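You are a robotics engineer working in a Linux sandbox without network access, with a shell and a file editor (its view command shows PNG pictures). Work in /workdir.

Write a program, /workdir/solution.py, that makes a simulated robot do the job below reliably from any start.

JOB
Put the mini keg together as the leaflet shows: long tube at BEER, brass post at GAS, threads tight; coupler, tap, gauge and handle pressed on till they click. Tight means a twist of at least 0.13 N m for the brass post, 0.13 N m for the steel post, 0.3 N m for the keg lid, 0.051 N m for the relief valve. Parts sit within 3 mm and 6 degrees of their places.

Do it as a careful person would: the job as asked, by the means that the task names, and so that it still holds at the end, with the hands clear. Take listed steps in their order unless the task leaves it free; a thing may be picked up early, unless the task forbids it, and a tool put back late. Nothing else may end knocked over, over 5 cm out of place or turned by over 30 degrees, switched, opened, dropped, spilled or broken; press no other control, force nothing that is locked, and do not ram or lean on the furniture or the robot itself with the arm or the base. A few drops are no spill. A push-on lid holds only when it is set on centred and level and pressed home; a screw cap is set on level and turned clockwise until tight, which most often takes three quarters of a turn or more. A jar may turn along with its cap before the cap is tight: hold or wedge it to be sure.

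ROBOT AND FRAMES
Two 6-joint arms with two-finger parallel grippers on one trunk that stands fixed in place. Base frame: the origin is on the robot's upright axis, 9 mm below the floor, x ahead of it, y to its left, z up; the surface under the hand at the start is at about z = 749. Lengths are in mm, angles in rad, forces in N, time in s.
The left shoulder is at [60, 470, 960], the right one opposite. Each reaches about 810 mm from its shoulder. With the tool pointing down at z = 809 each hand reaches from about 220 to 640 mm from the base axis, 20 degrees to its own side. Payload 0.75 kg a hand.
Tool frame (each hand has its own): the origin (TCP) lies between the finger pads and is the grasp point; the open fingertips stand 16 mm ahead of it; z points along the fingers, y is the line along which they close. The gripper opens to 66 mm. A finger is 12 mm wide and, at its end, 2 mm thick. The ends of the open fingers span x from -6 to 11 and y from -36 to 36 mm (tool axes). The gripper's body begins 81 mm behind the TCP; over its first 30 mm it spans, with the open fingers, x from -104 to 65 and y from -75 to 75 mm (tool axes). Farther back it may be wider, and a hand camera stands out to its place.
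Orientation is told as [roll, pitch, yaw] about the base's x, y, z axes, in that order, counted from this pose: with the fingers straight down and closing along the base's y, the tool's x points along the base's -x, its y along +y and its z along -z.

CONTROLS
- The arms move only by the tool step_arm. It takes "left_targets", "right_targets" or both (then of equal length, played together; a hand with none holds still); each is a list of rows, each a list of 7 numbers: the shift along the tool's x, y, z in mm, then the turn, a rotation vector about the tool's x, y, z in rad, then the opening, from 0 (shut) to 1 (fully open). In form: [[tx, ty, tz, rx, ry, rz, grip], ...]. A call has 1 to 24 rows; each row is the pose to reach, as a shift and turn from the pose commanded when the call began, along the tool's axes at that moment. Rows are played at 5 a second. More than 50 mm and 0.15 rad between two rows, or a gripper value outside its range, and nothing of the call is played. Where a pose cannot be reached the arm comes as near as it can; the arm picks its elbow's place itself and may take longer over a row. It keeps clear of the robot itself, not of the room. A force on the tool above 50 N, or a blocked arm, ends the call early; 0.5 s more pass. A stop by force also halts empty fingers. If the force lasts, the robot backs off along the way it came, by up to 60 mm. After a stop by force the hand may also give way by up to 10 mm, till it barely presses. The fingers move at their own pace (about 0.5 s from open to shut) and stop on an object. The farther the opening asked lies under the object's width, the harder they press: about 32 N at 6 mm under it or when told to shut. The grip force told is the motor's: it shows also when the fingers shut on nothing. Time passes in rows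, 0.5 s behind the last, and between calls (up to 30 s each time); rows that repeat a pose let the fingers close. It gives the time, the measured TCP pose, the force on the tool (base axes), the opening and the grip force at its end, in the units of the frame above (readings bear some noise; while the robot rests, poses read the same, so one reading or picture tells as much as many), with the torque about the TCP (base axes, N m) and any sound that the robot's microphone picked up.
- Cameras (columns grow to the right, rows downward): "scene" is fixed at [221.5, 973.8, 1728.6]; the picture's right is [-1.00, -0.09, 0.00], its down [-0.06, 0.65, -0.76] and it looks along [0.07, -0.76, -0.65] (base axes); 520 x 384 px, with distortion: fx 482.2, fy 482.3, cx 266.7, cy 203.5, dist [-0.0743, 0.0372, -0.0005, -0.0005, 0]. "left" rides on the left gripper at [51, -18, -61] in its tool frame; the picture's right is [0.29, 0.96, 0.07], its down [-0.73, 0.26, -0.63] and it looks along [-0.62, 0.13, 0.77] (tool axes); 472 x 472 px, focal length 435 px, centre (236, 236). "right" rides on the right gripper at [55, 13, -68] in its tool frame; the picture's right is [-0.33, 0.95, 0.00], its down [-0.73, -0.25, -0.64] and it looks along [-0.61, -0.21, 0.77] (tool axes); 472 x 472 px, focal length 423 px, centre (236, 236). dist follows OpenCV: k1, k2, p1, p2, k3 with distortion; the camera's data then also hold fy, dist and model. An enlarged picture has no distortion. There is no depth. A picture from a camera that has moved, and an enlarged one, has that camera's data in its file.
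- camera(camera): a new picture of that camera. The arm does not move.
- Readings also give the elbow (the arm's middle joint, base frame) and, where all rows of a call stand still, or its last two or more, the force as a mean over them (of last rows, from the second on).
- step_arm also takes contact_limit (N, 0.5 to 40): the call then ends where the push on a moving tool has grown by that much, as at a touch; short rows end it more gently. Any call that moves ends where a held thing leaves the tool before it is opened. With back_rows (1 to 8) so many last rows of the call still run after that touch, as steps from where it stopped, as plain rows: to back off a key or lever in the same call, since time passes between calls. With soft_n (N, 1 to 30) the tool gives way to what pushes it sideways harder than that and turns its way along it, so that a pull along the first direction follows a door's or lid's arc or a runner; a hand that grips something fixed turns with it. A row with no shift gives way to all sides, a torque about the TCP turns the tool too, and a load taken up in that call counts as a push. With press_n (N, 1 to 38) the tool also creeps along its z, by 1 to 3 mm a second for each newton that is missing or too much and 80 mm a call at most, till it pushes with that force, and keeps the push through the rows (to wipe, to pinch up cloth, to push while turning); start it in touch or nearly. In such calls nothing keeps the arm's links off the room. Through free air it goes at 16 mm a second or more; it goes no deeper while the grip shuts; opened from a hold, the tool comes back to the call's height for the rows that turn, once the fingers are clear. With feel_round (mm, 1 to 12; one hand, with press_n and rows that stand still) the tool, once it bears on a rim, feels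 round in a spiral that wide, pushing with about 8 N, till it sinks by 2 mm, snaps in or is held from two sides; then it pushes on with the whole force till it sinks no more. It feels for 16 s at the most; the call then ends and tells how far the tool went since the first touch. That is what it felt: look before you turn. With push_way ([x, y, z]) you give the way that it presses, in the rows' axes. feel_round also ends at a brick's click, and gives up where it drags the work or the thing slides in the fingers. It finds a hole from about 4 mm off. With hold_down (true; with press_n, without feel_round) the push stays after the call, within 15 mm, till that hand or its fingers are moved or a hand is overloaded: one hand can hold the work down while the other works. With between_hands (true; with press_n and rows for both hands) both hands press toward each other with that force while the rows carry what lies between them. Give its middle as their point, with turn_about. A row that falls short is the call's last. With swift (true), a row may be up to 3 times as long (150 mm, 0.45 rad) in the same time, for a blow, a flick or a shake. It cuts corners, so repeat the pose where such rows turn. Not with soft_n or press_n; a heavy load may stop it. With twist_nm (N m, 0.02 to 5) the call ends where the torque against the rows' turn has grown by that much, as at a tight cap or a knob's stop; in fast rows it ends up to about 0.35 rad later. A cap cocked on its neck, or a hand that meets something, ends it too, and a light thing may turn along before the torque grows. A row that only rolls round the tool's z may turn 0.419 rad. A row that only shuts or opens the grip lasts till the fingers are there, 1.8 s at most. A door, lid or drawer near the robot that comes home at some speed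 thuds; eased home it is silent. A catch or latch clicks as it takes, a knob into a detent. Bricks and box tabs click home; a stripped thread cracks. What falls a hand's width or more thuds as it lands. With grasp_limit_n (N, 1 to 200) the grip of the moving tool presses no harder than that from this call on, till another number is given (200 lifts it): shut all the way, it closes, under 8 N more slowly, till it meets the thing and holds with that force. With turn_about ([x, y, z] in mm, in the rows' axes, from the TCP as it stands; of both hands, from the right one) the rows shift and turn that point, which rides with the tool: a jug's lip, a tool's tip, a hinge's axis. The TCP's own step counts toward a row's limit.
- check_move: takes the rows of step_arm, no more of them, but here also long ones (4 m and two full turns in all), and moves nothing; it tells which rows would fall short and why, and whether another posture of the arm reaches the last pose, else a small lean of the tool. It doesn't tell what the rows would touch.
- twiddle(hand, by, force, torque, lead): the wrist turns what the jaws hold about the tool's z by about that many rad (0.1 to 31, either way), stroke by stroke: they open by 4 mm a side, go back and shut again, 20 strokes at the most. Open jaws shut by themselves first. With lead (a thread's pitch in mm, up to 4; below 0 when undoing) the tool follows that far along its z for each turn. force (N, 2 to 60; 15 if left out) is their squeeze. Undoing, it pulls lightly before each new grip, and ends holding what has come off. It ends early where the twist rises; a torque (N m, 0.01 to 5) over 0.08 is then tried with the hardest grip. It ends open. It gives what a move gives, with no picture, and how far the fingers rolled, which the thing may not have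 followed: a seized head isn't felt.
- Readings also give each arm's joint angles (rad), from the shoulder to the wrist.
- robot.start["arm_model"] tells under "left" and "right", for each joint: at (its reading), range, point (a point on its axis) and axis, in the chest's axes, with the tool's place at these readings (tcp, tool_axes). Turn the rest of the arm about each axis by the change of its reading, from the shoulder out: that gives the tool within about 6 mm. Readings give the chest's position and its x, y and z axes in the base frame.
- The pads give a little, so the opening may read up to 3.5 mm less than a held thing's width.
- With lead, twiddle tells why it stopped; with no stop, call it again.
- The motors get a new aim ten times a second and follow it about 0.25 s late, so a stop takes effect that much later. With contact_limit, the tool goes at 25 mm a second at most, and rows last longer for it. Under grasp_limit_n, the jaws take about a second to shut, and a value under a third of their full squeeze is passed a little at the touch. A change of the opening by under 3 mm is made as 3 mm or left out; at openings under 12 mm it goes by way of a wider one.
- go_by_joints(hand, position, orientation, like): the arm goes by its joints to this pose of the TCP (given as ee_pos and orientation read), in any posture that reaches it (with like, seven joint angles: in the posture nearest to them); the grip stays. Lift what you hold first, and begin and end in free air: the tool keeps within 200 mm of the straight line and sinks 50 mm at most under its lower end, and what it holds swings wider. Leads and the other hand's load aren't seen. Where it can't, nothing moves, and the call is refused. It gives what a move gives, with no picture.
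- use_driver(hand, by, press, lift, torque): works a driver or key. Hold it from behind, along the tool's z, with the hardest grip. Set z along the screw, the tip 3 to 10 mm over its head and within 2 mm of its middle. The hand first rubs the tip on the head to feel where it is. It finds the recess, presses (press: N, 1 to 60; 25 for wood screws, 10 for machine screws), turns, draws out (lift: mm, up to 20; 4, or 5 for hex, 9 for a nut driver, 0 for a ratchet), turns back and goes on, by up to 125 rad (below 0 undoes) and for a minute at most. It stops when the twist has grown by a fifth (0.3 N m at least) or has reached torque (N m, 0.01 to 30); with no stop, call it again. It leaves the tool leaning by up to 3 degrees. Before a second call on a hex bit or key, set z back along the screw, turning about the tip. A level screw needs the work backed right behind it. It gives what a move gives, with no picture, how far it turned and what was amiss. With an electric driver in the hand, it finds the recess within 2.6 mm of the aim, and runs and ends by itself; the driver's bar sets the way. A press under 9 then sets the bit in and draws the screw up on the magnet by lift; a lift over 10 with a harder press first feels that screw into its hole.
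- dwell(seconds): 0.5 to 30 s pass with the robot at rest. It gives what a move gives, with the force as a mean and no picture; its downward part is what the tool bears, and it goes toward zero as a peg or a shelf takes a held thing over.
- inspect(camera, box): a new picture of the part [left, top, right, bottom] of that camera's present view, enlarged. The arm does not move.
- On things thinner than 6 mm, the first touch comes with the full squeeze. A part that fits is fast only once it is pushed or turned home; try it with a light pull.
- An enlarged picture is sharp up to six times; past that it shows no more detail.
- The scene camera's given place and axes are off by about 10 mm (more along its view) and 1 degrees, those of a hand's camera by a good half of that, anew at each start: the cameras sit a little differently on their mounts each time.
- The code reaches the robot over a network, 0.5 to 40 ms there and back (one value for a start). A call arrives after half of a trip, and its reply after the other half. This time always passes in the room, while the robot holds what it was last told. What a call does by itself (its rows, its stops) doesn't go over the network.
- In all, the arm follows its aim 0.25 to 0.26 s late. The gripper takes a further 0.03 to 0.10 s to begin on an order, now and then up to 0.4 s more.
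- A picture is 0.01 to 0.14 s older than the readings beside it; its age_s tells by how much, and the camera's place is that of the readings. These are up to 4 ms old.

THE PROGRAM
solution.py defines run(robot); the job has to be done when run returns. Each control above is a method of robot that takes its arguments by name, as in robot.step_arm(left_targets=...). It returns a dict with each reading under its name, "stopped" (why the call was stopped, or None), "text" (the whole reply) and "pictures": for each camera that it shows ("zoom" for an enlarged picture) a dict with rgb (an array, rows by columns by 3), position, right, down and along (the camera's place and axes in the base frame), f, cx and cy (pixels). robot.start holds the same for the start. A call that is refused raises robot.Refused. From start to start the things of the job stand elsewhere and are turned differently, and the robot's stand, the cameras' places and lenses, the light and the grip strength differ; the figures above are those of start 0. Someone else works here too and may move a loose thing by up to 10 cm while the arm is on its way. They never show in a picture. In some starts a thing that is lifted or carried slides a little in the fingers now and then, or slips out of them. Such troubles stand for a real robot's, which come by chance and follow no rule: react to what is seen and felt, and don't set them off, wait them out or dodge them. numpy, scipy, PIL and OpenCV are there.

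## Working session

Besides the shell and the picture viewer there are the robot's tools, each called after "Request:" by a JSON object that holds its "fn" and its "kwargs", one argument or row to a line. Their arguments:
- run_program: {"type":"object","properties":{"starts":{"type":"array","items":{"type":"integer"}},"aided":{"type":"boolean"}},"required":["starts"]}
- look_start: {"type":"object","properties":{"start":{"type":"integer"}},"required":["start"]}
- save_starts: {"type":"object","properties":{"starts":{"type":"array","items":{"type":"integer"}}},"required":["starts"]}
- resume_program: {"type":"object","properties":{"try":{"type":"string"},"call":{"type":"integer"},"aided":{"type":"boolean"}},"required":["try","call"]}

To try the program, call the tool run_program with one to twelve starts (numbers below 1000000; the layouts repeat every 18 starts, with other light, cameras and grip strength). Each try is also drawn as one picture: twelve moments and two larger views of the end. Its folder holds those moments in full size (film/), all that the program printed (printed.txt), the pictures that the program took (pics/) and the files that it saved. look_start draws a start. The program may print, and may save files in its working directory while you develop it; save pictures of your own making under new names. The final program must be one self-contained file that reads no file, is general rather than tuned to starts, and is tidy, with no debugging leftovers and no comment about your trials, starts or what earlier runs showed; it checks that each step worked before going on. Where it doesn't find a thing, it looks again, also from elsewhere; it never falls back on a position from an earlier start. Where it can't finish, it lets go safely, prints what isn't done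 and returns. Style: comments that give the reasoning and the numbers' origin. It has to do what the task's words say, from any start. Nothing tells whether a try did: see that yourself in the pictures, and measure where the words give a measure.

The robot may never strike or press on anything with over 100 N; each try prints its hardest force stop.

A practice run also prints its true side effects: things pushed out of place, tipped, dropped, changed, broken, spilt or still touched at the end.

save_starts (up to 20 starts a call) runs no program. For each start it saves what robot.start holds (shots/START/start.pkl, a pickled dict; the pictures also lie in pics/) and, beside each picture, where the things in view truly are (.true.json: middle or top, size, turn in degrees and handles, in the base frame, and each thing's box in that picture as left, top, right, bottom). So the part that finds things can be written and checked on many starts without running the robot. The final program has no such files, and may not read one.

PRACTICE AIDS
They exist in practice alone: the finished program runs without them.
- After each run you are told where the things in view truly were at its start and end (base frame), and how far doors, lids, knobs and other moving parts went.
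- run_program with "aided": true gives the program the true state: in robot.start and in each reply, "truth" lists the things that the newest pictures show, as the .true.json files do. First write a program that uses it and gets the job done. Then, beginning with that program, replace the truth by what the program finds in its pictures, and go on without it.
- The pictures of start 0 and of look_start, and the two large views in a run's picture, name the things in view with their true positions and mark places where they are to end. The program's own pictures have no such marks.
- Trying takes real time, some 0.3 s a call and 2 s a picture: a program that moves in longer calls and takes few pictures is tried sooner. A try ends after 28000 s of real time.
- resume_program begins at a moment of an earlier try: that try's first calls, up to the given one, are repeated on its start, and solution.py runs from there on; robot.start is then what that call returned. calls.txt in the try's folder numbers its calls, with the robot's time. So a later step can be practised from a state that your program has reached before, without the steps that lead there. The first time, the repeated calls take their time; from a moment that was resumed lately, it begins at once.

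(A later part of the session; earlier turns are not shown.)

```bash
cd /workdir && cat src/60_grasps.py src/65_handling.py
```

```text
# ---------------------------------------------------------------------------
# Choosing grasps. A lying part has to be stood up on its way, so the grasp must
# suit both the place where it lies and the place where it goes.
# ---------------------------------------------------------------------------
PINCH = np.array([3.0, 0.0, 11.0])  # the middle of the pads, 5 mm behind their ends
BACK_OFF = 40.0  # the hand comes and goes along its fingers from this far
LIFT = 45.0  # clears the rack, which is up to 33 mm high
SPINS = np.arange(24) * np.pi / 12


def turns_about_z(angles):
    T = np.zeros((len(angles), 4, 4)) + np.eye(4)
    T[:, :3, :3] = spins(EZ, angles)
    return T


def opening_for(width):
    return np.minimum(width + 14, WIDEST)


def pinch_pose(height, spin, tilt, flip):
    R = rz(spin) @ ry(-tilt) @ DOWN @ rz(flip)
    return pose(R, EZ * height - R @ PINCH)


@functools.lru_cache(maxsize=None)
def list_grasps(part, scale):
    """Rows of tool pose in the part's frame, width, family and cost.

    Grasps of a round part that differ only by a spin about its axis are one family.
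    """
    rows = []
    asides = (SEAL_WALL, -SEAL_WALL) if part.name == "seal" else (0,)
    choices = itertools.product(PINCHES[part.name], np.radians(np.arange(0, 151, 10)), (0, np.pi), asides, (False, True))
    for family, ((height, width, drawback), tilt, flip, aside, shallow) in enumerate(choices, 1):
        if shallow and (tilt < 0.5 or part.name in ("seal", "lid")):
            continue
        # Where the table is in the way, the pads' leading corner passes the part's axis by only 2 to 3.4 mm.
        short = shallow * (5 * (np.sin(tilt) + abs(np.cos(tilt))) - np.clip(width * scale / 2 - 1.8, 2, 3.4))
        near = part.skin[np.abs(part.skin[:, 2] - height * scale) < 45]
        for number, spin in enumerate(SPINS):
            T = shifted(pinch_pose(height * scale, spin, tilt, flip) @ at(0, aside * scale, 0), -short * direction(spin, 0))
            # What the closing fingers, taken 1 mm wider, meet first must be the pinch, not a flange or a barb.
            x, y, z = apply(inv(T), near).T
            behind = 16 - z
            between = (behind > -1) & (x > -2.8 - 0.344 * behind) & (x < 9.3 + 0.2 * behind)
            if aside or abs(2 * np.max((np.abs(y) - 0.05 * behind)[between], initial=0) + 0.3 - width * scale) < 1.2:
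                cost = tilt * {"seal": 3.0, "lid": 1.0}.get(part.name, 0.05)  # flat parts are best taken from above
                cost += drawback + 1.5 * shallow
                rows.append((T, width * scale, family * len(SPINS) + number * (part.name in POINTED), cost))
    return rows


class Grasps:
    """All grasps of a part. The one in which it is held, if it is, comes first."""

    def __init__(self, room, part):
        rows = list_grasps(part, room.scale)
        for arm in room.arms:
            if arm.held is part:
                turns = turns_about_z(SPINS[:1] if part.name in POINTED else SPINS)
                rows = [(turn @ inv(part.in_hand) @ at(0, 0, -2), arm.width, 0, 0.0) for turn in turns] + rows  # 2 mm are forgiven
        self.poses, self.widths, self.families, self.costs = map(np.array, zip(*rows))

    def best_of_family(self, costs):
        best = np.full(self.families.max() + 1, np.inf)
        np.minimum.at(best, self.families, costs)
        return best[self.families]


def reach_costs(arm, tools, openings, rise, ignore, back=BACK_OFF):
    """How awkward each tool pose is (infinite where it can't be worked in), and the posture for it.

    The hand must also be free to back off from there and to rise. A stretched elbow is dear, as it moves in jerks.
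    """
    stations = np.stack([tools, tools @ at(0, 0, -back), at(0, 0, rise) @ tools, at(0, 0, rise / 3) @ tools], 1)
    joints = np.swapaxes(arm.chain.solutions(stations), 1, 2)
    room_left, bend = leeway(joints).min(2), np.abs(joints[..., 4]).min(2)
    costs = (0.05 / (np.abs(room_left) + 0.05) + 0.2 / np.maximum(bend - 0.2, 0.01)
             + 0.15 / np.maximum(joints[:, :, [0, 3], 2].min(2) - 0.35, 0.1) ** 2 + 0.02 * norm(joints[:, :, 0] - arm.joints))
    costs[(room_left < 0) | (bend < STRAIGHT_WRIST + 0.05) | (np.ptp(joints, axis=2).max(2) > 1.2)] = np.inf
    rows, branch = np.arange(len(tools)), costs.argmin(1)
    costs, joints, openings = costs[rows, branch], joints[rows, branch], np.broadcast_to(openings, len(tools))
    for station in range(stations.shape[1]):
        left = np.flatnonzero(np.isfinite(costs))
        if len(left):
            balls = arm.balls(joints[left, station], openings[left])
            balls[..., 3] += np.where(balls[..., 3] > 0, 6, 0)  # the fingers may come nearer than the body
            gaps = arm.room.clearance(balls, ignore, 15.0)
            costs[left] += np.where(gaps > 1.2, 1.0 / np.maximum(gaps, 1), np.inf)
    return costs, joints[:, 0]


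def free_spots(room, part, count, keep_off=None):
    """Places on the table with room round them, spread over where the arms work best."""
    spots = np.array(list(itertools.product(np.arange(250, 570, 25), np.arange(-550, 551, 25), [room.table])))
    gaps = room.clearance(np.c_[spots + 5 * EZ, np.zeros(len(spots))][:, None], [part, "table"], 100.0)
    gaps = np.minimum(gaps, on_grid(distance_to(~room.top), spots) - 20)
    gaps = np.minimum(gaps, room.keg.distance(spots + 5 * EZ) - 25)
    if keep_off is not None:
        gaps = np.minimum(gaps, keep_off(spots) - 40)
    spots, gaps = spots[gaps > 50], gaps[gaps > 50]
    merits, chosen = gaps - 0.1 * np.abs(spots[:, 1]), []
    while len(chosen) < count and np.isfinite(merits).any():
        chosen.append(spots[merits.argmax()])
        merits[norm(spots - chosen[-1]) < 130] = -np.inf
    return chosen


def table_poses(part, spots):
    """Poses in which a part can be put down at the spots, each with its extra cost."""
    yaws = turns_about_z(SPINS[::2])
    face = [part.name in POINTED, part.name in POINTED, 1]
    lying = sorted((rest for rest in part.rests if abs(rest[2, 2]) < 0.5), key=lambda rest: norm((rest - part.T)[2, :3] * face))
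    poses = [(yaw @ rest, 1.0) for yaw in yaws for rest in lying[:1]]
    if part.name not in TOPPLY:
        slender = part.length > 4 * part.shape[0].r[2]
        poses += [(yaw, 2.0 if slender else 0.5) for yaw in (yaws if part.name in POINTED else yaws[:1])]
    if part.in_hand is not None:  # the last resort for one that has swung: just as it hangs under an upright hand
        hanging = pose(DOWN) @ part.in_hand
        lowest = min(apply(hanging, part.skin)[:, 2].min(), -16)
        poses += [(yaw @ at(0, 0, -lowest) @ hanging, 8.0) for yaw in yaws[::3]]
    return [(at(*spot) @ T, cost) for spot in spots for T, cost in poses]


def stopovers(room, part):
    """Poses in which a part can be put down to be taken anew."""
    found = table_poses(part, free_spots(room, part, 5))
    if part.name not in TOPPLY + ("seal", "lid", "short tube"):
        # Beside the neck a level hand has room, as its body hangs over the keg's edge.
        found += [(room.keg.T @ at(0, side * 60 * room.scale, 0) @ T, cost + 0.5)
                  for side in (1, -1) for T, cost in table_poses(part, [np.zeros(3)])
                  if T[2, 2] == 1 and (side * T[1, 1] < 0.6 or part.name != "tap")]
    return found


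class Move:
    """One arm's way with a part: the grasp, the pose to bring it to, and the postures at both ends."""

    def __init__(self, room, part, goals, rise, shunned):
        """Plan the first move of the cheapest way to one of the goals, which are poses with extra costs.

        Each mention of an arm and a grasp among the shunned makes the like of it dearer.
        """
        grasps = Grasps(room, part)

        def reach(T, height, wanted):
            costs, postures = np.full(wanted.shape, np.inf), np.zeros(wanted.shape + (6,))
            for side, arm in enumerate(room.arms):
                pick = wanted[side]
                if pick.any() and norm(T[:3, 3] - arm.shoulder) < 830 + part.length:
                    costs[side, pick], postures[side, pick] = reach_costs(
                        arm, T @ grasps.poses[pick], opening_for(grasps.widths[pick]), height, [part])
            costs += grasps.costs
            return costs, postures, np.array([grasps.best_of_family(row) for row in costs])

        every = np.ones((2, len(grasps.poses)), bool)
        here, there, _ = reach(part.T, LIFT, every & (part.in_hand is None))
        here[[arm.held is part for arm in room.arms], 0] = 0
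        for arm, grasp in shunned:
            here[room.arms.index(arm)] += 2.0 * (norm((grasps.poses - grasp)[:, :3, 2]) < 0.3)
        takeable = np.isfinite([grasps.best_of_family(row) for row in here])
        places, onward = goals, [cost for _, cost in goals]
        ends = [reach(T, rise, takeable) for T, _ in goals]
        if min(cost + (here + end[2]).min() for end, cost in zip(ends, onward)) > 5:
            stops = stopovers(room, part)
            places, onward = goals + stops, onward + [np.inf] * len(stops)
            ends = [reach(T, rise, every) for T, _ in goals] + [reach(T, LIFT, every) for T, _ in stops]
            for _ in range(2):  # up to two stopovers
                best = np.min([cost + end[2] for end, cost in zip(ends, onward)], axis=0)
                onward[len(goals):] = [cost + (end[2] + best).min() for end, (_, cost) in zip(ends[len(goals):], stops)]
        totals = np.array([cost + here + end[2] for end, cost in zip(ends, onward)])
        end, side, first = np.unravel_index(totals.argmin(), totals.shape)
        self.cost = totals.min()
        if not np.isfinite(self.cost):
            raise Unreachable(f"no grasp brings the {part.name} to its place")
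        last = np.where(grasps.families == grasps.families[first], ends[end][0][side], np.inf).argmin()
        self.arm, self.final = room.arms[side], end < len(goals)
        self.grasp, self.width = grasps.poses[first], grasps.widths[first]
        self.target = places[end][0] @ grasps.poses[last] @ inv(self.grasp)
        self.postures = there[side, first], ends[end][1][side, last]
        log("plan", part.name, self.arm.side, self.cost, self.final, "tilt", np.arccos(-self.grasp[2, 2]), self.width, self.target[:3, 3], self.target[2, 2])
# ---------------------------------------------------------------------------
# Picking up, carrying and putting down.
# ---------------------------------------------------------------------------
def approach(arm, tool, joints, opening, back=BACK_OFF):
    """Come to the back-off pose of a grasp."""
    park(other_arm(arm))
    arm.opening = opening
    arm.travel(arm.chain.nearest(tool @ at(0, 0, -back), joints))


def close_in(arm, tool, tolerance=0.8):
    """Go in along the fingers, making sure of the aim before they pass the part."""
    arm.engaged = True
    arm.aim(tool @ at(0, 0, -18), PINCH, tool[:3, 2], tolerance)
    for _ in range(3):  # a stretched arm takes a while to settle
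        arm.glide(tool)
        miss = apply(arm.tool, PINCH) - apply(tool, PINCH)
        log("   in", miss)
        if miss @ tool[:3, 2] > -0.8:
            break
    if norm(miss) > 6:
        raise Trouble(f"something is in the {arm.side} fingers' way")
    arm.relax()


def squeeze(arm, width, name, force=200):
    """Shut the fingers on something of that width."""
    before = arm.tool
    arm.grip(0, grasp_limit_n=force)
    log("squeeze", name, arm.width, width, difference(arm.tool, before)[:3])
    if not max(width - 5, 0.8) < arm.width < width + 3.5:
        raise Trouble(f"the fingers missed the {name}")


def let_go(arm, back=BACK_OFF, room_to_open=12.0):
    """Open the fingers and draw them back."""
    width, holding = arm.width, arm.held is not None
    arm.relax()
    if holding:
        arm.held.in_hand = arm.held = None
        for play in (-2, 2.5):  # ease off, then let it settle between the fingers: a quick release flicks a light part
            if width + play > arm.opening:
                arm.grip(width + play)
    if (holding or arm.opening < width - 2) and room_to_open:
        arm.grip(min(width + room_to_open, WIDEST))
    arm.engaged = False
    arm.line(arm.tool @ at(0, 0, -back), 8, 1)


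def pick_up(room, part, move):
    arm = move.arm
    approach(arm, part.T @ move.grasp, move.postures[0], opening_for(move.width))
    # It may have been moved meanwhile.
    picture = arm.look(apply(part.T @ move.grasp, PINCH), 100)
    fit = locate([picture], part.shape, part.T, 5, spread([1, 1, 0.3], [0.01, 0.01, 0.03]), room.solids(part.centre, [part]))
    log("relook", fit.score, fit.count, difference(fit.T, part.T))
    if fit.score < 0.28 or norm(apply(fit.T, part.middle) - part.centre) > 4:
        raise Trouble(f"the {part.name} is no longer where it was")
    part.T = fit.T
    close_in(arm, part.T @ move.grasp)
    squeeze(arm, move.width, part.name, 10 if part.name == "seal" else 200)
    part.in_hand, arm.held = inv(arm.tool) @ part.T, part
    part.in_hand[1, 3] -= apply(part.in_hand @ move.grasp, PINCH)[1]  # the fingers centre it
    arm.line(shifted(arm.tool, EZ * LIFT), 8)
    arm.engaged = False


def lower(arm, tool, point, beyond):
    """Glide down to a pose, keeping a point of the tool on its line, and on by up to beyond till something holds it up."""
    goal, correction, wanted, forces = apply(tool, point), np.zeros(3), np.inf, [arm.force[2]]
    for count in range(30):
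        miss = apply(arm.tool, point) - goal
        # Sticking joints alone can hold the arm back by several mm, but they don't read as an upward force.
        behind, push = miss[2] - wanted, arm.force[2] - np.median(forces)
        if miss[2] < 0.5 - beyond or behind > (0.5 if push > 4.5 else 3 if push > 2 else 5 if miss[2] < 1.5 else 10):
            break
        forces.append(arm.force[2])
        if count and norm(miss[:2]) > 0.5:
            correction = np.clip(correction - 0.7 * miss * [1, 1, 0], -2, 2)
        wanted = min(wanted, miss[2]) - np.clip(min(miss[2], wanted), 2, 2 if behind > 2.5 else 5 if count < 5 else 20)
        arm.haul(shifted(tool, correction + EZ * wanted))
        log("   lower", apply(arm.tool, point) - goal, wanted, arm.force)
    return apply(arm.tool, point)[2] - goal[2]


def fit_in_hand(room, arm, pictures):
    """Measure how the part sits in the fingers, where it may have slid or swung about the pinch."""
    part, pinch = arm.held, apply(arm.tool, PINCH)
    others = room.solids(part.place, [part])
    for picture in pictures:
        cover_fingers(picture, room.arms, arm)
    best = Fit(part.T)
    soft = part.name == "seal"  # it also droops from the pinched place, by up to 0.2 rad
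    prior = spread([2, 0.7, 2], 0.1 if soft else [0.03, 0.06, 0.03], arm.tool[:3, :3])
    for reach, swung in [(3, 0)] + [(3 if soft else 10, swung) for swung in (0, 0.2, -0.2, 0.4, -0.4, 0.6, -0.6, 0.8, -0.8)]:
        for droop in (0, 0.08, -0.08, 0.16, -0.16, 0.24, -0.24) if soft else [0]:
            T = turned_about(part.T, rot(arm.tool[:3, :2] @ [droop, swung]), pinch)
            pivot = lever(pinch - T[:3, 3])
            fit = locate(pictures, part.shape, T, reach, pivot.T @ prior @ pivot, others)
            fit.score *= ramp(colour_match(pictures, part, fit.T, others), -0.1, 0.5)
            if fit.score > best.score + 0.03:
                best = fit
        if best.score > (0.4 if soft else 0.5):
            break
    log("  in hand", best.score, best.count, colour_match(pictures, part, best.T, others), difference(best.T, part.T), apply(inv(room.keg.T), best.T[:3, 3]) / room.scale)
    if best.score < 0.2:
        raise Lost(f"the {part.name} is not seen in the fingers")
    part.T, part.in_hand = best.T, inv(arm.tool) @ best.T


def keg_views(room, watcher, point, span):
    """A close picture of a point on the keg from each hand, the watcher's first, both set right by the keg itself."""
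    keg = room.keg
    wide, near = [[arm.look(middle, size) for arm in (watcher, other_arm(watcher))]
                  for middle, size in (((point + keg.place) / 2, 230), (point, span))]
    if not refit_keg(room, wide):
        raise Trouble("the keg is no longer where it was")
    for pair in zip(wide, near):
        # What is left of a camera's error shifts keg and part alike, so the keg tells it.
        own = fit_outline(pair, keg.shape, keg.T, spread(0.5, 0.002), room.solids(keg.place, [keg]), (5, 3, 2, 1.3, 1))
        for picture in pair if own.score > 0.5 else ():
            picture.camera = keg.T @ inv(own.T) @ picture.camera
    return near


def put_down(room, part, move):
    arm = move.arm
    arm.travel(arm.chain.nearest(shifted(move.target, EZ * 30) @ inv(part.in_hand), move.postures[1]))
    pictures = [arm.look(part.centre, part.length + 50)]
    if abs(move.target[2, 2]) > 0.9:  # to be stood up it has to be upright, which one camera tells poorly
        with contextlib.suppress(Trouble):
            watch(other_arm(arm), part.centre, 0.5, [part], pictures[0].eye - part.centre)
            pictures.append(other_arm(arm).look(part.centre, part.length + 50))
    with contextlib.suppress(Lost):  # then it is put down by feel
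        fit_in_hand(room, arm, pictures)
    tool = workable(arm, move.target, 10)
    arm.engaged = True
    arm.aim(shifted(tool, EZ * 8), PINCH, -EZ, 2.0)
    lower(arm, tool, PINCH, 3)
    let_go(arm)


def workable(arm, target, rise):
    """The tool pose that brings the held part to the target, if the hand still fits there."""
    tool = target @ inv(arm.held.in_hand)
    joints = np.array([arm.reach(shifted(tool, EZ * height)) for height in (0, rise)])
    if arm.clearance(joints, [other_arm(arm)], opening_for(arm.width - 2)).min() < -1:
        raise Trouble(f"the {arm.held.name} has slid too far in the fingers")
    return tool


def bring(room, part, goals, rise):
    """Get the part into a hand that can take it to one of the goals. Gives that last move."""
    for _ in range(6):
        if part.in_hand is None and not (part in room.things and (part.perched or examine(room, part))):
            find_keg(room)
            survey(room)
            if not (part in room.things and examine(room, part)):
                raise Trouble(f"the {part.name} is not found")
        part.perched = False
        move = Move(room, part, goals(), rise, part.shunned)
        if part.in_hand is None:
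            part.shunned.append((move.arm, move.grasp))
            pick_up(room, part, move)
            part.shunned.pop()
        if move.final:
            return move
        put_down(room, part, move)
    raise Trouble(f"the {part.name} gets no nearer to its place")


def set_aside(room, part, keep_off=None):
    put_down(room, part, bring(room, part, lambda: table_poses(part, free_spots(room, part, 6, keep_off)), LIFT))


def drag(room, thing, pinches, target):
    """Slide and turn an upright thing toward the target, as far as one grasp allows."""
    way = difference(target, thing.T)
    count = int(max(norm(way[:3]) / 15, abs(way[5]) / 0.2)) + 1
    stations = [nudged(thing.T, way * share) for share in np.arange(1, count + 1) / count]
    grasps, widths = map(np.array, zip(*pinches))
    options, heavy = [], thing is room.keg
    riders = room.fitted if heavy else []
    for arm in room.arms:
        costs, postures = reach_costs(arm, thing.T @ grasps, opening_for(widths), 0, [] if heavy else [thing], 30)
        costs += 2 + 2 * grasps[:, 2, 2]  # from above, a turn is the wrist's alone
        for index in np.flatnonzero(np.isfinite(costs)):
            path = np.vstack([postures[index], arm.chain.solutions(stations @ grasps[index])[:, int(postures[index, 4] < 0)]])
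            fine = (leeway(path[1:]) > 0.1) & (np.abs(path[1:, 4]) > 0.4) & (np.abs(np.diff(path, axis=0)).max(1) < 0.6)
            steps = np.minimum.accumulate(fine).sum()
            # Pulled across the line of the pads, the keg swings about that line and tips instead of sliding.
            across = norm(np.cross(arm.chain.tool(path[:steps + 1])[:, :3, 1], unit(way[:3]))).max() * heavy
            options.append((costs[index] + 6 * (1 - steps / count) + 12 * across ** 4, steps, arm, index, path))
    for _, steps, arm, index, path in sorted(options, key=lambda option: option[0]):
        if steps and arm.clearance(path[:steps + 1], [thing, *riders, other_arm(arm)], opening_for(widths[index])).min() > 2:
            break
    else:
        raise Trouble(f"no grasp moves the {thing.name}")
    log("drag", thing.name, arm.side, way, steps, count, "tilt", np.arccos(-grasps[index][2, 2]))
    approach(arm, thing.T @ grasps[index], path[0], opening_for(widths[index]), 30)
    if not refit_keg(room, [arm.look()], 3):
        raise Trouble("the keg is no longer where it was")
    close_in(arm, thing.T @ grasps[index])
    squeeze(arm, widths[index], thing.name, 200 if heavy else 12)
    start = arm.tool
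    for share in np.arange(1, steps + 1) / count:
        # The keg is heavier than the payload, so it stays on the table; a slight pull upward eases it along.
        arm.haul(shifted(nudged(thing.T, way * share), EZ * (5 if heavy else 0)) @ inv(thing.T) @ start)
        log("   haul", difference(arm.tool, nudged(thing.T, way * share) @ inv(thing.T) @ start), arm.force, arm.torque)
        rise = arm.tool[2, 3] - start[2, 3]
        if rise > 8:  # it is tipping all the same: set it back on its foot
            arm.haul(shifted(arm.tool, -rise * (EZ + unit(way[:3]) * KEG_HEIGHT / KEG_RADIUS)))
            break
    arm.relax()
    moved = arm.tool @ inv(start) @ thing.T
    let_go(arm, 30)
    return pose(rz(heading(moved[:3, 0])), np.r_[moved[:2, 3], thing.place[2]])
```

```bash
cd /workdir && cat src/70_setting.py src/72_fastening.py src/75_keg.py src/80_job.py
```

```text
# ---------------------------------------------------------------------------
# Setting a part on its seat, guided by both hand cameras.
# ---------------------------------------------------------------------------
Sitting = collections.namedtuple("Sitting", "off height tilt spin")


def sitting(room, seat, T):
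    """How far a part's axis is off the mouth of its seat, how high the part is (as in SEATS), and how it is turned."""
    local = inv(room.seat_pose(seat, seat.entry)) @ T
    place, axis = local[:3, 3], local[:3, 2]
    return Sitting(norm(np.cross(place, axis)), seat.entry + place[2] / room.scale, angle_between(axis, EZ), heading(local[:3, 0]))


def fit_on_seat(room, part, pictures):
    """The best fit of a part anywhere between the mouth of its seat and home."""
    seat, best = part.seat, Fit(part.T)
    others = room.solids(room.seat_pose(seat, seat.entry)[:3, 3], [part])
    upright = pose(rz(sitting(room, seat, part.T).spin))
    starts = [room.seat_pose(seat, height) @ upright for height in np.arange(seat.home, seat.entry + 2, 9)]
    if part.name == "seal":  # it may hang cocked on the neck
        starts += [room.seat_pose(seat, 7) @ pose(rot(0.25 * direction(angle, 0))) for angle in SPINS[::3]]
    lean = 0.01 if "tube" in part.name else 0.05
    for T in starts:
        pivot = lever(T[:3, 2] * part.length * ("tube" in part.name))  # of a tube, only the top shows
        fit = locate(pictures, part.shape, T, 6, pivot.T @ spread([1, 1, 4], [lean, lean, 0.3]) @ pivot, others)
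        # The rim of an empty port looks like the flange of a tube 2 mm below its home.
        if fit.score > best.score and fit.count > 15 and sitting(room, seat, fit.T).height > seat.home - 1.2:
            best = fit
        if best.score > 0.55:
            break
    log("  on seat", part.name, best.score, best.count, colour_match(pictures, part, best.T, others), np.array(sitting(room, seat, best.T)))
    return best


def unseated(room, part, how):
    """Count a part as loose again, to be picked up from where it was just seen. Gives the trouble to raise."""
    room.fitted.remove(part)
    part.done, part.perched = False, part in room.things
    return Trouble(f"the {part.name} {how}")


def seated(room, part, fit):
    """Whether the fit shows the part sitting so that it can be fastened."""
    sits = sitting(room, part.seat, fit.T)
    centred = sits.off < 7 if part.name == "seal" else sits.off < 3 and sits.tilt < 0.12
    return fit.score > 0.28 and sits.height < part.seat.loose + 2.5 and centred


def check_seat(room, part):
    """Measure how a fitted part sits, from above with the nearer arm and from the side with the other.

    One that is gone or sits wrongly, also at a second look from elsewhere, is loose again.
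    """
    middle = room.seat_pose(part.seat, max(part.seat.home + part.middle[2] / room.scale, 13))[:3, 3]
    near, far = arms_near(room, middle)
    beside, fits = None, []
    for _ in range(2):
        for arm in sorted(room.arms, key=lambda arm: norm(arm.eye - middle)):
            watch(arm, middle, 0.9 if arm is near else 0.4, [room.keg, part], beside)
            beside = (arm.eye - middle) * [1, 1, 0]
        fits.append(fit_on_seat(room, part, keg_views(room, far, middle, 110)))
        if seated(room, part, fits[-1]):
            part.T = fits[-1].T
            return sitting(room, part.seat, part.T)
        beside = rz(0.8) @ beside
    best = max(fits, key=lambda fit: fit.score)
    part.T = best.T
    if best.score < 0.28:
        room.forget(part)
    raise unseated(room, part, "does not sit on its seat")


def check_poppet(room, post, pictures):
    """The last chance to see that the poppet still stands, before the post covers it."""
    poppet = next(part for part in room.fitted if part.seat[:2] == ("poppet", post.seat.x))
    if not seated(room, poppet, fit_on_seat(room, poppet, pictures)):
        room.forget(poppet)
        raise unseated(room, poppet, "is not seen on its tube")


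def hook_seal(arm):
    """With its far side round the neck, draw the pinched side out past the rim and down beside it."""
    out = shifted(arm.tool, 5.5 * unit((apply(arm.tool, PINCH) - arm.held.place) * [1, 1, 0]))
    arm.haul(out)
    log("  hook", difference(arm.tool, out)[:3])
    lower(arm, shifted(out, -7 * EZ), PINCH, 0)


def set_on(room, part):
    seat, keg = part.seat, room.keg
    depth = (seat.entry - seat.loose) * room.scale
    turns = wrap(SPINS) if part.name in POINTED else [0]  # one that goes on turned is set right afterwards

    def goals():
        return [(room.seat_pose(seat, seat.loose) @ pose(rz(turn)), 0.3 * abs(turn) + 0.5 * (abs(turn) > 0.1)) for turn in turns]

    move = bring(room, part, goals, depth + 18)
    arm, watcher = move.arm, other_arm(move.arm)
    target, sits = inv(keg.T) @ move.target, None
    if part.name == "seal":  # the inner finger stops at the neck's rim, so the far side is dipped
        target = target @ pose(rot(0.12 * unit(np.cross(apply(move.grasp, PINCH), EZ))))
    for attempt in range(14):
        tool, origin = keg.T @ target @ inv(part.in_hand), part.in_hand[:3, 3]
        mouth = room.seat_pose(seat, seat.entry)[:3, 3]
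        if sits and sits.height < seat.entry + 0.5:  # it is held up on the way in
            arm.line(shifted(arm.tool, EZ * ((seat.entry - sits.height) * room.scale + 12)), 6, 1)
        elif not sits or norm(difference(tool, arm.tool)[3:]) > 0.12:  # it is not there yet, or has swung in the fingers
            park(watcher)
            arm.travel(arm.reach(shifted(tool, EZ * (depth + 18)), move.postures[1]))
            watch(watcher, mouth + 5 * EZ, 0.4, [part, keg], (arm.eye - mouth) * [1, 1, 0])
        elif sits.off > (0.7 if "tube" in seat.name else 0.45) + 0.07 * attempt or sits.height > seat.entry + 6:
            arm.aim(shifted(workable(arm, keg.T @ target, depth), EZ * (depth + 3)), origin, -EZ, 0.4)
        else:
            lower(arm, tool, origin, 1 if seat.name in THREADS or seat.name == "poppet" else 0)
        pictures = keg_views(room, watcher, mouth + 10 * EZ, 70 + 2 * part.shape[0].r.max())
        fit_in_hand(room, arm, pictures)
        sits = sitting(room, seat, part.T)
        log("  sits", np.array(sits))
        if "post" in part.name and sits.height > seat.entry:
            check_poppet(room, part, pictures)
        if sits.height < min(seat.loose + (10 if "tube" in seat.name else 2.5), seat.entry) and sits.off < 2.5 and sits.tilt < 0.25:
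            if part.name == "seal":
                hook_seal(arm)
            room.fitted.append(part)
            return let_go(arm, room_to_open=0 if part.name == "seal" else 12)
    raise Trouble(f"the {part.name} does not go on")
# ---------------------------------------------------------------------------
# Screwing parts tight and pressing them home.
# ---------------------------------------------------------------------------
def tighten(arm, needed):
    """Turn on in small steps with the full grip. Gives whether the twist was well over the needed one.

    The reading includes about 0.05 N m of the wrist's own friction. Bearing down keeps the keg from turning along.
    """
    arm.grip(0, grasp_limit_n=200)
    arm.relax()
    start, twists = arm.tool, [0, 0]
    for step in range(1, int(min(HIGHEST[5] - arm.joints[5], 1.0) / 0.025)):
        arm.bear(start @ pose(rz(0.025 * step)), np.zeros(3), min(1.5 * step, 50 * needed))
        twists.append(arm.torque[2])
        log("   tighten", step, difference(arm.tool, start), arm.force, arm.torque[2], arm.width)
        if sorted(twists)[-2] > 1.2 * needed + 0.08:
            break
    return sorted(twists)[-2] > needed + 0.08


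def screw(room, part):
    """Run a part down its thread, nearly a turn to the stroke, with the wrist's axis right over it."""
    seat, (needed, tips, force) = part.seat, THREADS[part.name]
    height, width = check_seat(room, part).height, PINCHES[part.name][0][1] * room.scale
    arm = arms_near(room, part.place)[0]

    def posture():
        joints = arm.chain.solutions(pose(DOWN, room.seat_pose(seat, height + tips)[:3, 3] + 16 * EZ))[0]
        return np.r_[joints[:5], LOWEST[5] + 0.15]

    approach(arm, arm.chain.tool(posture()), posture(), opening_for(width), 30)
    for stroke in range(7):  # the threads are 2.7 to 3.5 turns long
        close_in(arm, arm.chain.tool(posture()), 0.6)
        squeeze(arm, width, part.name, force)
        arm.bear(arm.tool, np.zeros(3), 3)  # else the thread draws the keg up off the table, and it spins along
        snug = arm.roll(HIGHEST[5] - 0.1 - arm.joints[5], 0.3, twist_nm=0.04 + 0.2 * needed)
        tight = (snug or stroke > 3) and tighten(arm, needed)
        log("stroke", part.name, bool(snug), tight, arm.joints[5], arm.torque[2], apply(inv(room.seat_pose(seat, height + tips)), apply(arm.tool, EZ * 16)))
        let_go(arm, 30)
        if tight:
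            break
        if not refit_keg(room, [arm.look()], 4):
            raise Trouble("the keg has turned along")
        height = max(height - 1.4, seat.home)
    else:
        raise Trouble(f"the {part.name} does not get tight")
    if check_seat(room, part).height > seat.home + 1.3:
        raise Trouble(f"the {part.name} is not down its thread")


def push(room, part, top, opening, headings):
    """Set the fingertips on the top of a part. Gives the arm, its pose and the point of it that touches.

    They open along one of the headings, the earlier the better, and lean where the arm would not reach otherwise.
    """
    choices = list(itertools.product(enumerate(headings), (0, np.pi), np.arange(-0.6, 0.61, 0.1)))
    points = np.array([(3.25 + 5 * np.sign(round(lean, 2)), 0, 16) for *_, lean in choices])  # the tips' lower corner
    tools = np.array([pose(rz(angle + flip + np.pi / 2) @ DOWN @ ry(-lean), top) @ at(*-point)
                      for ((_, angle), flip, lean), point in zip(choices, points)])
    extra = np.array([0.05 * rank + 4 * abs(lean) for (rank, _), _, lean in choices])
    options = []
    for arm in room.arms:
        costs, postures = reach_costs(arm, tools, opening, 25, [part, room.keg], 0)
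        best = np.argmin(costs + extra)
        options.append((costs[best] + extra[best], arm, tools[best], points[best], postures[best]))
    cost, arm, tool, point, posture = min(options, key=lambda option: option[0])
    if not np.isfinite(cost):
        raise Trouble(f"no hand reaches the top of the {part.name}")
    log("push", part.name, arm.side, cost, np.arccos(-tool[2, 2]), posture)
    park(other_arm(arm))
    arm.opening = opening
    arm.travel(arm.reach(shifted(tool, EZ * 25), posture))
    arm.grip(opening, grasp_limit_n=200)
    arm.engaged = True
    return arm, tool, point


def turn_right(room, part):
    """Turn a part on its seat till it points as in the leaflet. Gives how it sits."""
    for attempt in range(4):
        sits = check_seat(room, part)
        if part.name not in POINTED or abs(sits.spin) < 0.04 + 0.015 * attempt:
            return sits
        pinches = [(T, width) for T, width, _, cost in list_grasps(part, room.scale) if cost < 0.2]
        part.T = drag(room, part, pinches, room.seat_pose(part.seat, sits.height))
    raise Trouble(f"the {part.name} does not turn")


def click_on(room, part):
    top, opening = np.multiply(PUSHES[part.name], room.scale)
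    sits = turn_right(room, part)
    if not part.clicked:
        # The gauge's top is a crest along its y: fingertips that open along it lie across it.
        headings = heading(room.keg.T[:3, 1]) + np.array(sorted(SPINS[:12] - np.pi / 2, key=abs))
        arm, tool, point = push(room, part, apply(room.seat_pose(part.seat, sits.height), EZ * top), opening, headings)
        arm.aim(shifted(tool, EZ * 3), point, -EZ, 0.7)
        arm.glide(tool)
        for force in range(0, 45, 4):  # push fits take up to 28 N
            if part.clicked or arm.force[2] > 40 or norm(apply(arm.tool, point) - apply(tool, point)) > 6:
                break
            arm.bear(tool, point, force)
            log("   bear", force, apply(arm.tool, point) - apply(tool, point), arm.force, part.clicked)
        arm.bear(tool, point, 0)
        arm.line(shifted(tool, EZ * 25), 8, 1)
        arm.engaged = False
        turn_right(room, part)
    if not part.clicked:
        raise Trouble(f"the {part.name} has not clicked")


def flatten_seal(room, part):
    """Stroke the seal down the neck on both sides till it lies flat: first where it is highest, then all round."""
    angle = 0
    for attempt in itertools.count():
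        sits = check_seat(room, part)
        if sits.height < 1.5 and sits.tilt < 0.06:
            return
        if attempt == 4:
            raise unseated(room, part, "hangs on the neck's rim")
        angle = angle + np.pi / 3 if attempt else heading(part.T[:3, 2])
        top = room.seat_pose(part.seat, 5.5)[:3, 3]
        arm, tool, point = push(room, part, top, 47 * room.scale, angle + np.array([0, 0.3, -0.3, 0.6, -0.6]))
        arm.aim(shifted(tool, EZ * 20), point, -EZ, 0.5)
        lower(arm, tool, point, 0)
        arm.line(shifted(tool, EZ * 30), 8, 1)
        arm.engaged = False


def fasten(room, part):
    if part.name in THREADS:
        screw(room, part)
    elif part.name in PUSHES:
        click_on(room, part)
    elif part.name == "seal":
        flatten_seal(room, part)
    elif check_seat(room, part).height > part.seat.home + 2:
        raise unseated(room, part, "has not dropped home")
# ---------------------------------------------------------------------------
# Bringing the keg within reach. A hand that points straight down, as it must
# for screwing, gets 550 mm from its shoulder at the height of the keg's top.
# ---------------------------------------------------------------------------
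UPRIGHT_REACH = 550.0


def on_table(room, thing):
    return thing in room.holders or thing in room.things and thing in room.loose and not thing.perched and (
        thing.centre[2] < room.keg.place[2] - 40)


def stand_costs(room, poses):
    """How awkward the keg is to work on in each of the poses; infinite where it can't be."""
    seats = carried(np.c_[np.outer([0, -PORT, PORT], EX) * room.scale, np.zeros(3)], poses)[..., None, :2]
    away = norm(seats - [arm.shoulder[:2] for arm in room.arms])
    near, far = away.min(-1), away[..., 0, :].max(-1)
    costs = ((np.maximum(near - [500, 480, 480], 0) / 50) ** 2).sum(-1) + (np.maximum(far - 540, 0) / 90) ** 2
    for part in room.loose:
        if part.cramped and on_table(room, part):
            costs += (np.maximum(KEG_RADIUS * room.scale + 130 - norm(poses[..., :2, 3] - part.centre[:2]), 0) / 20) ** 2
    return np.where((near.max(-1) < UPRIGHT_REACH) & (far < 720), costs, np.inf)


def off_track(points, start, ends):
    """How far each of the points is from the straight tracks between a start and each of the ends, seen from above."""
    ways, points = (ends - start)[..., None, :2], (points - start)[:, :2]
    shares = np.clip((points * ways).sum(-1) / np.maximum((ways ** 2).sum(-1), 1e-9), 0, 1)
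    return norm(points - shares[..., None] * ways)


def keg_stand(room, stuck):
    """The best pose for the keg, and the loose parts that are in its way there. The stuck ones can't be moved."""
    keg, radius = room.keg, KEG_RADIUS * room.scale
    places = np.array(list(itertools.product(np.arange(290, 500, 10), np.arange(-250, 251, 10), keg.place[2:])))
    places = places[on_grid(distance_to(~room.top), places) > radius - 5]
    poses = np.array([at(*place) for place in places])[:, None] @ turns_about_z(SPINS) @ pose(keg.T[:3, :3])
    costs = stand_costs(room, poses) + norm(places - keg.place)[:, None] / 150 + 0.5 * np.abs(wrap(SPINS))
    blocking = {}
    for thing in room.things:
        if on_table(room, thing):
            corners = thing.shape[0].corners[:4] if thing in room.holders else None
            points = apply(thing.T, thing.balls[:, :3] if corners is None else np.vstack(np.linspace(corners, np.roll(corners, 1, 0), 12)))
            # A hand needs 50 mm beside the keg; what is already near its start may stay so while it moves off.
            passed = off_track(points, keg.place, places).min(1) < min(radius + 15, norm((points - keg.place)[:, :2]).min() - 1)
            blocking[thing] = passed | (cdist(places[:, :2], points[:, :2]).min(1) < radius + (50 if corners is None else 25))
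            costs[blocking[thing]] += 100 if thing in stuck or thing in room.holders else 1.2
    best = np.unravel_index(costs.argmin(), costs.shape)
    log("stand", poses[best][:3, 3], wrap(SPINS[best[1]]), costs[best], stand_costs(room, keg.T), [thing.name for thing, blocks in blocking.items() if blocks[best[0]]])
    if costs[best] > 100:
        raise Trouble("there is no room for the keg within reach")
    return poses[best], [thing for thing, blocks in blocking.items() if blocks[best[0]]], costs[best]


def place_keg(room):
    """Slide the keg to a good place, by its neck, unless it stands nearly as well."""
    keg, stuck, searched = room.keg, [], False
    for _ in range(14):
        target, in_way, cost = keg_stand(room, stuck)
        if stand_costs(room, keg.T) < cost + (10 if room.fitted else 1.0):
            return
        if any(part not in room.things for part in room.loose) and not searched:  # it might lie in the way
            survey(room)
            searched = True
            continue
        if in_way:
            try:
                set_aside(room, in_way[0], lambda spots: off_track(spots, keg.place, target[:3, 3]) - KEG_RADIUS * room.scale)
            except Unreachable:
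                stuck.append(in_way[0])
            continue
        height, width = (14, 55.6) if any(part.name == "lid" for part in room.fitted) else (11, 45.4)
        pinches = [(pinch_pose(height * room.scale, *turns), width * room.scale)
                   for turns in itertools.product(SPINS, np.radians(np.arange(0, 61, 10)), (0, np.pi))]
        room.move_keg(drag(room, keg, pinches, target))
        find_keg(room)
    raise Trouble("the keg does not come within reach")
# ---------------------------------------------------------------------------
# The job.
# ---------------------------------------------------------------------------
TRIES = 8  # for each step


def disengage(room):
    """Get the hands off whatever they were at. A part that is still in the fingers stays there."""
    for arm in room.arms:
        if arm.held:
            arm.grip(arm.opening)
            if arm.width < 0.8:
                room.forget(arm.held)
                arm.held.in_hand = arm.held = None
        if arm.engaged and not arm.held:
            let_go(arm)
        elif arm.engaged or arm.held and arm.held.seat.entry * room.scale + room.keg.place[2] > arm.held.place[2]:
            arm.engaged = False
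            arm.line(shifted(arm.tool, EZ * LIFT), 8)


def make_room(room, part):
    """Clear away the nearest neighbour of a part that no grasp gets at. The keg keeps off it from now on."""
    part.cramped = True
    near = [other for other in room.loose if other is not part and on_table(room, other) and other.distance(part.centre) < 150]
    for other in sorted(near, key=lambda other: other.distance(part.centre)):
        with contextlib.suppress(Unreachable):
            return set_aside(room, other, lambda spots: norm(spots - part.centre) - 160)


def persist(room, step, *arguments):
    """Do a step; after trouble, tidy up, look again and try anew."""
    trouble = None
    for attempt in range(TRIES):
        try:
            if trouble:
                disengage(room)
                if room.parts:
                    find_keg(room)
                for arm in room.arms:
                    if arm.held and (isinstance(trouble, Lost) or attempt % 3 == 0):
                        set_aside(room, arm.held)
                if isinstance(trouble, Unreachable) and room.at_work:
                    make_room(room, room.at_work)
            return step(room, *arguments)
        except (Trouble, ValueError) as error:
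            log("TROUBLE", error, __import__("traceback").format_exc() if not isinstance(error, Trouble) else "")
            trouble = error
    raise trouble


def find_parts(room):
    room.parts = room.parts or [Part(seat, room.scale) for seat in SEATS]
    for _ in range(3):  # a part that is still missing then may be hidden behind the keg, and is searched for in its turn
        survey(room)
        if len(room.holders) == 2 and all(part in room.things for part in room.parts):
            break


def fit_up_to(room, last):
    """Fit a part, and before it any earlier one that has come off again."""
    for part in room.parts[:room.parts.index(last) + 1]:
        if not part.done:
            for arm in room.arms:
                if arm.held not in (None, part):
                    set_aside(room, arm.held)
            room.at_work = part
            over_seat = norm((part.place - room.seat_pose(part.seat, 0)[:3, 3])[:2]) < 12
            if over_seat and part in room.loose and part.in_hand is None and not part.perched:
                room.forget(part)
            if part not in room.things:  # one that slipped from the fingers may have dropped onto its seat
                room.things.append(part)
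                room.fitted.append(part)
                part.T = room.seat_pose(part.seat, part.seat.loose)
                with contextlib.suppress(Trouble):
                    check_seat(room, part)
            if part.in_hand is None:
                place_keg(room)
            if part not in room.fitted:
                set_on(room, part)
            fasten(room, part)
            part.done = True


def withdraw(room):
    """Leave the hands empty and clear of the work."""
    with contextlib.suppress(Trouble):
        disengage(room)
    for arm in room.arms:
        with contextlib.suppress(Trouble):
            if arm.held:
                set_aside(room, arm.held)
    for arm in room.arms:
        with contextlib.suppress(Trouble):
            park(arm)


def run(robot):
    room = Room()
    for side in ("left", "right"):
        Arm(robot, side, room)
    try:
        persist(room, calibrate)
        persist(room, find_parts)
        for part in room.parts:
            persist(room, fit_up_to, part)
        print("The keg is put together.")
    except (Trouble, ValueError) as trouble:
        done = [part.seat for part in room.parts if part.done]
        print(f"Gave up: {trouble}. Not done: {', '.join(seat.name for seat in SEATS if seat not in done)}.")
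    withdraw(room)
```

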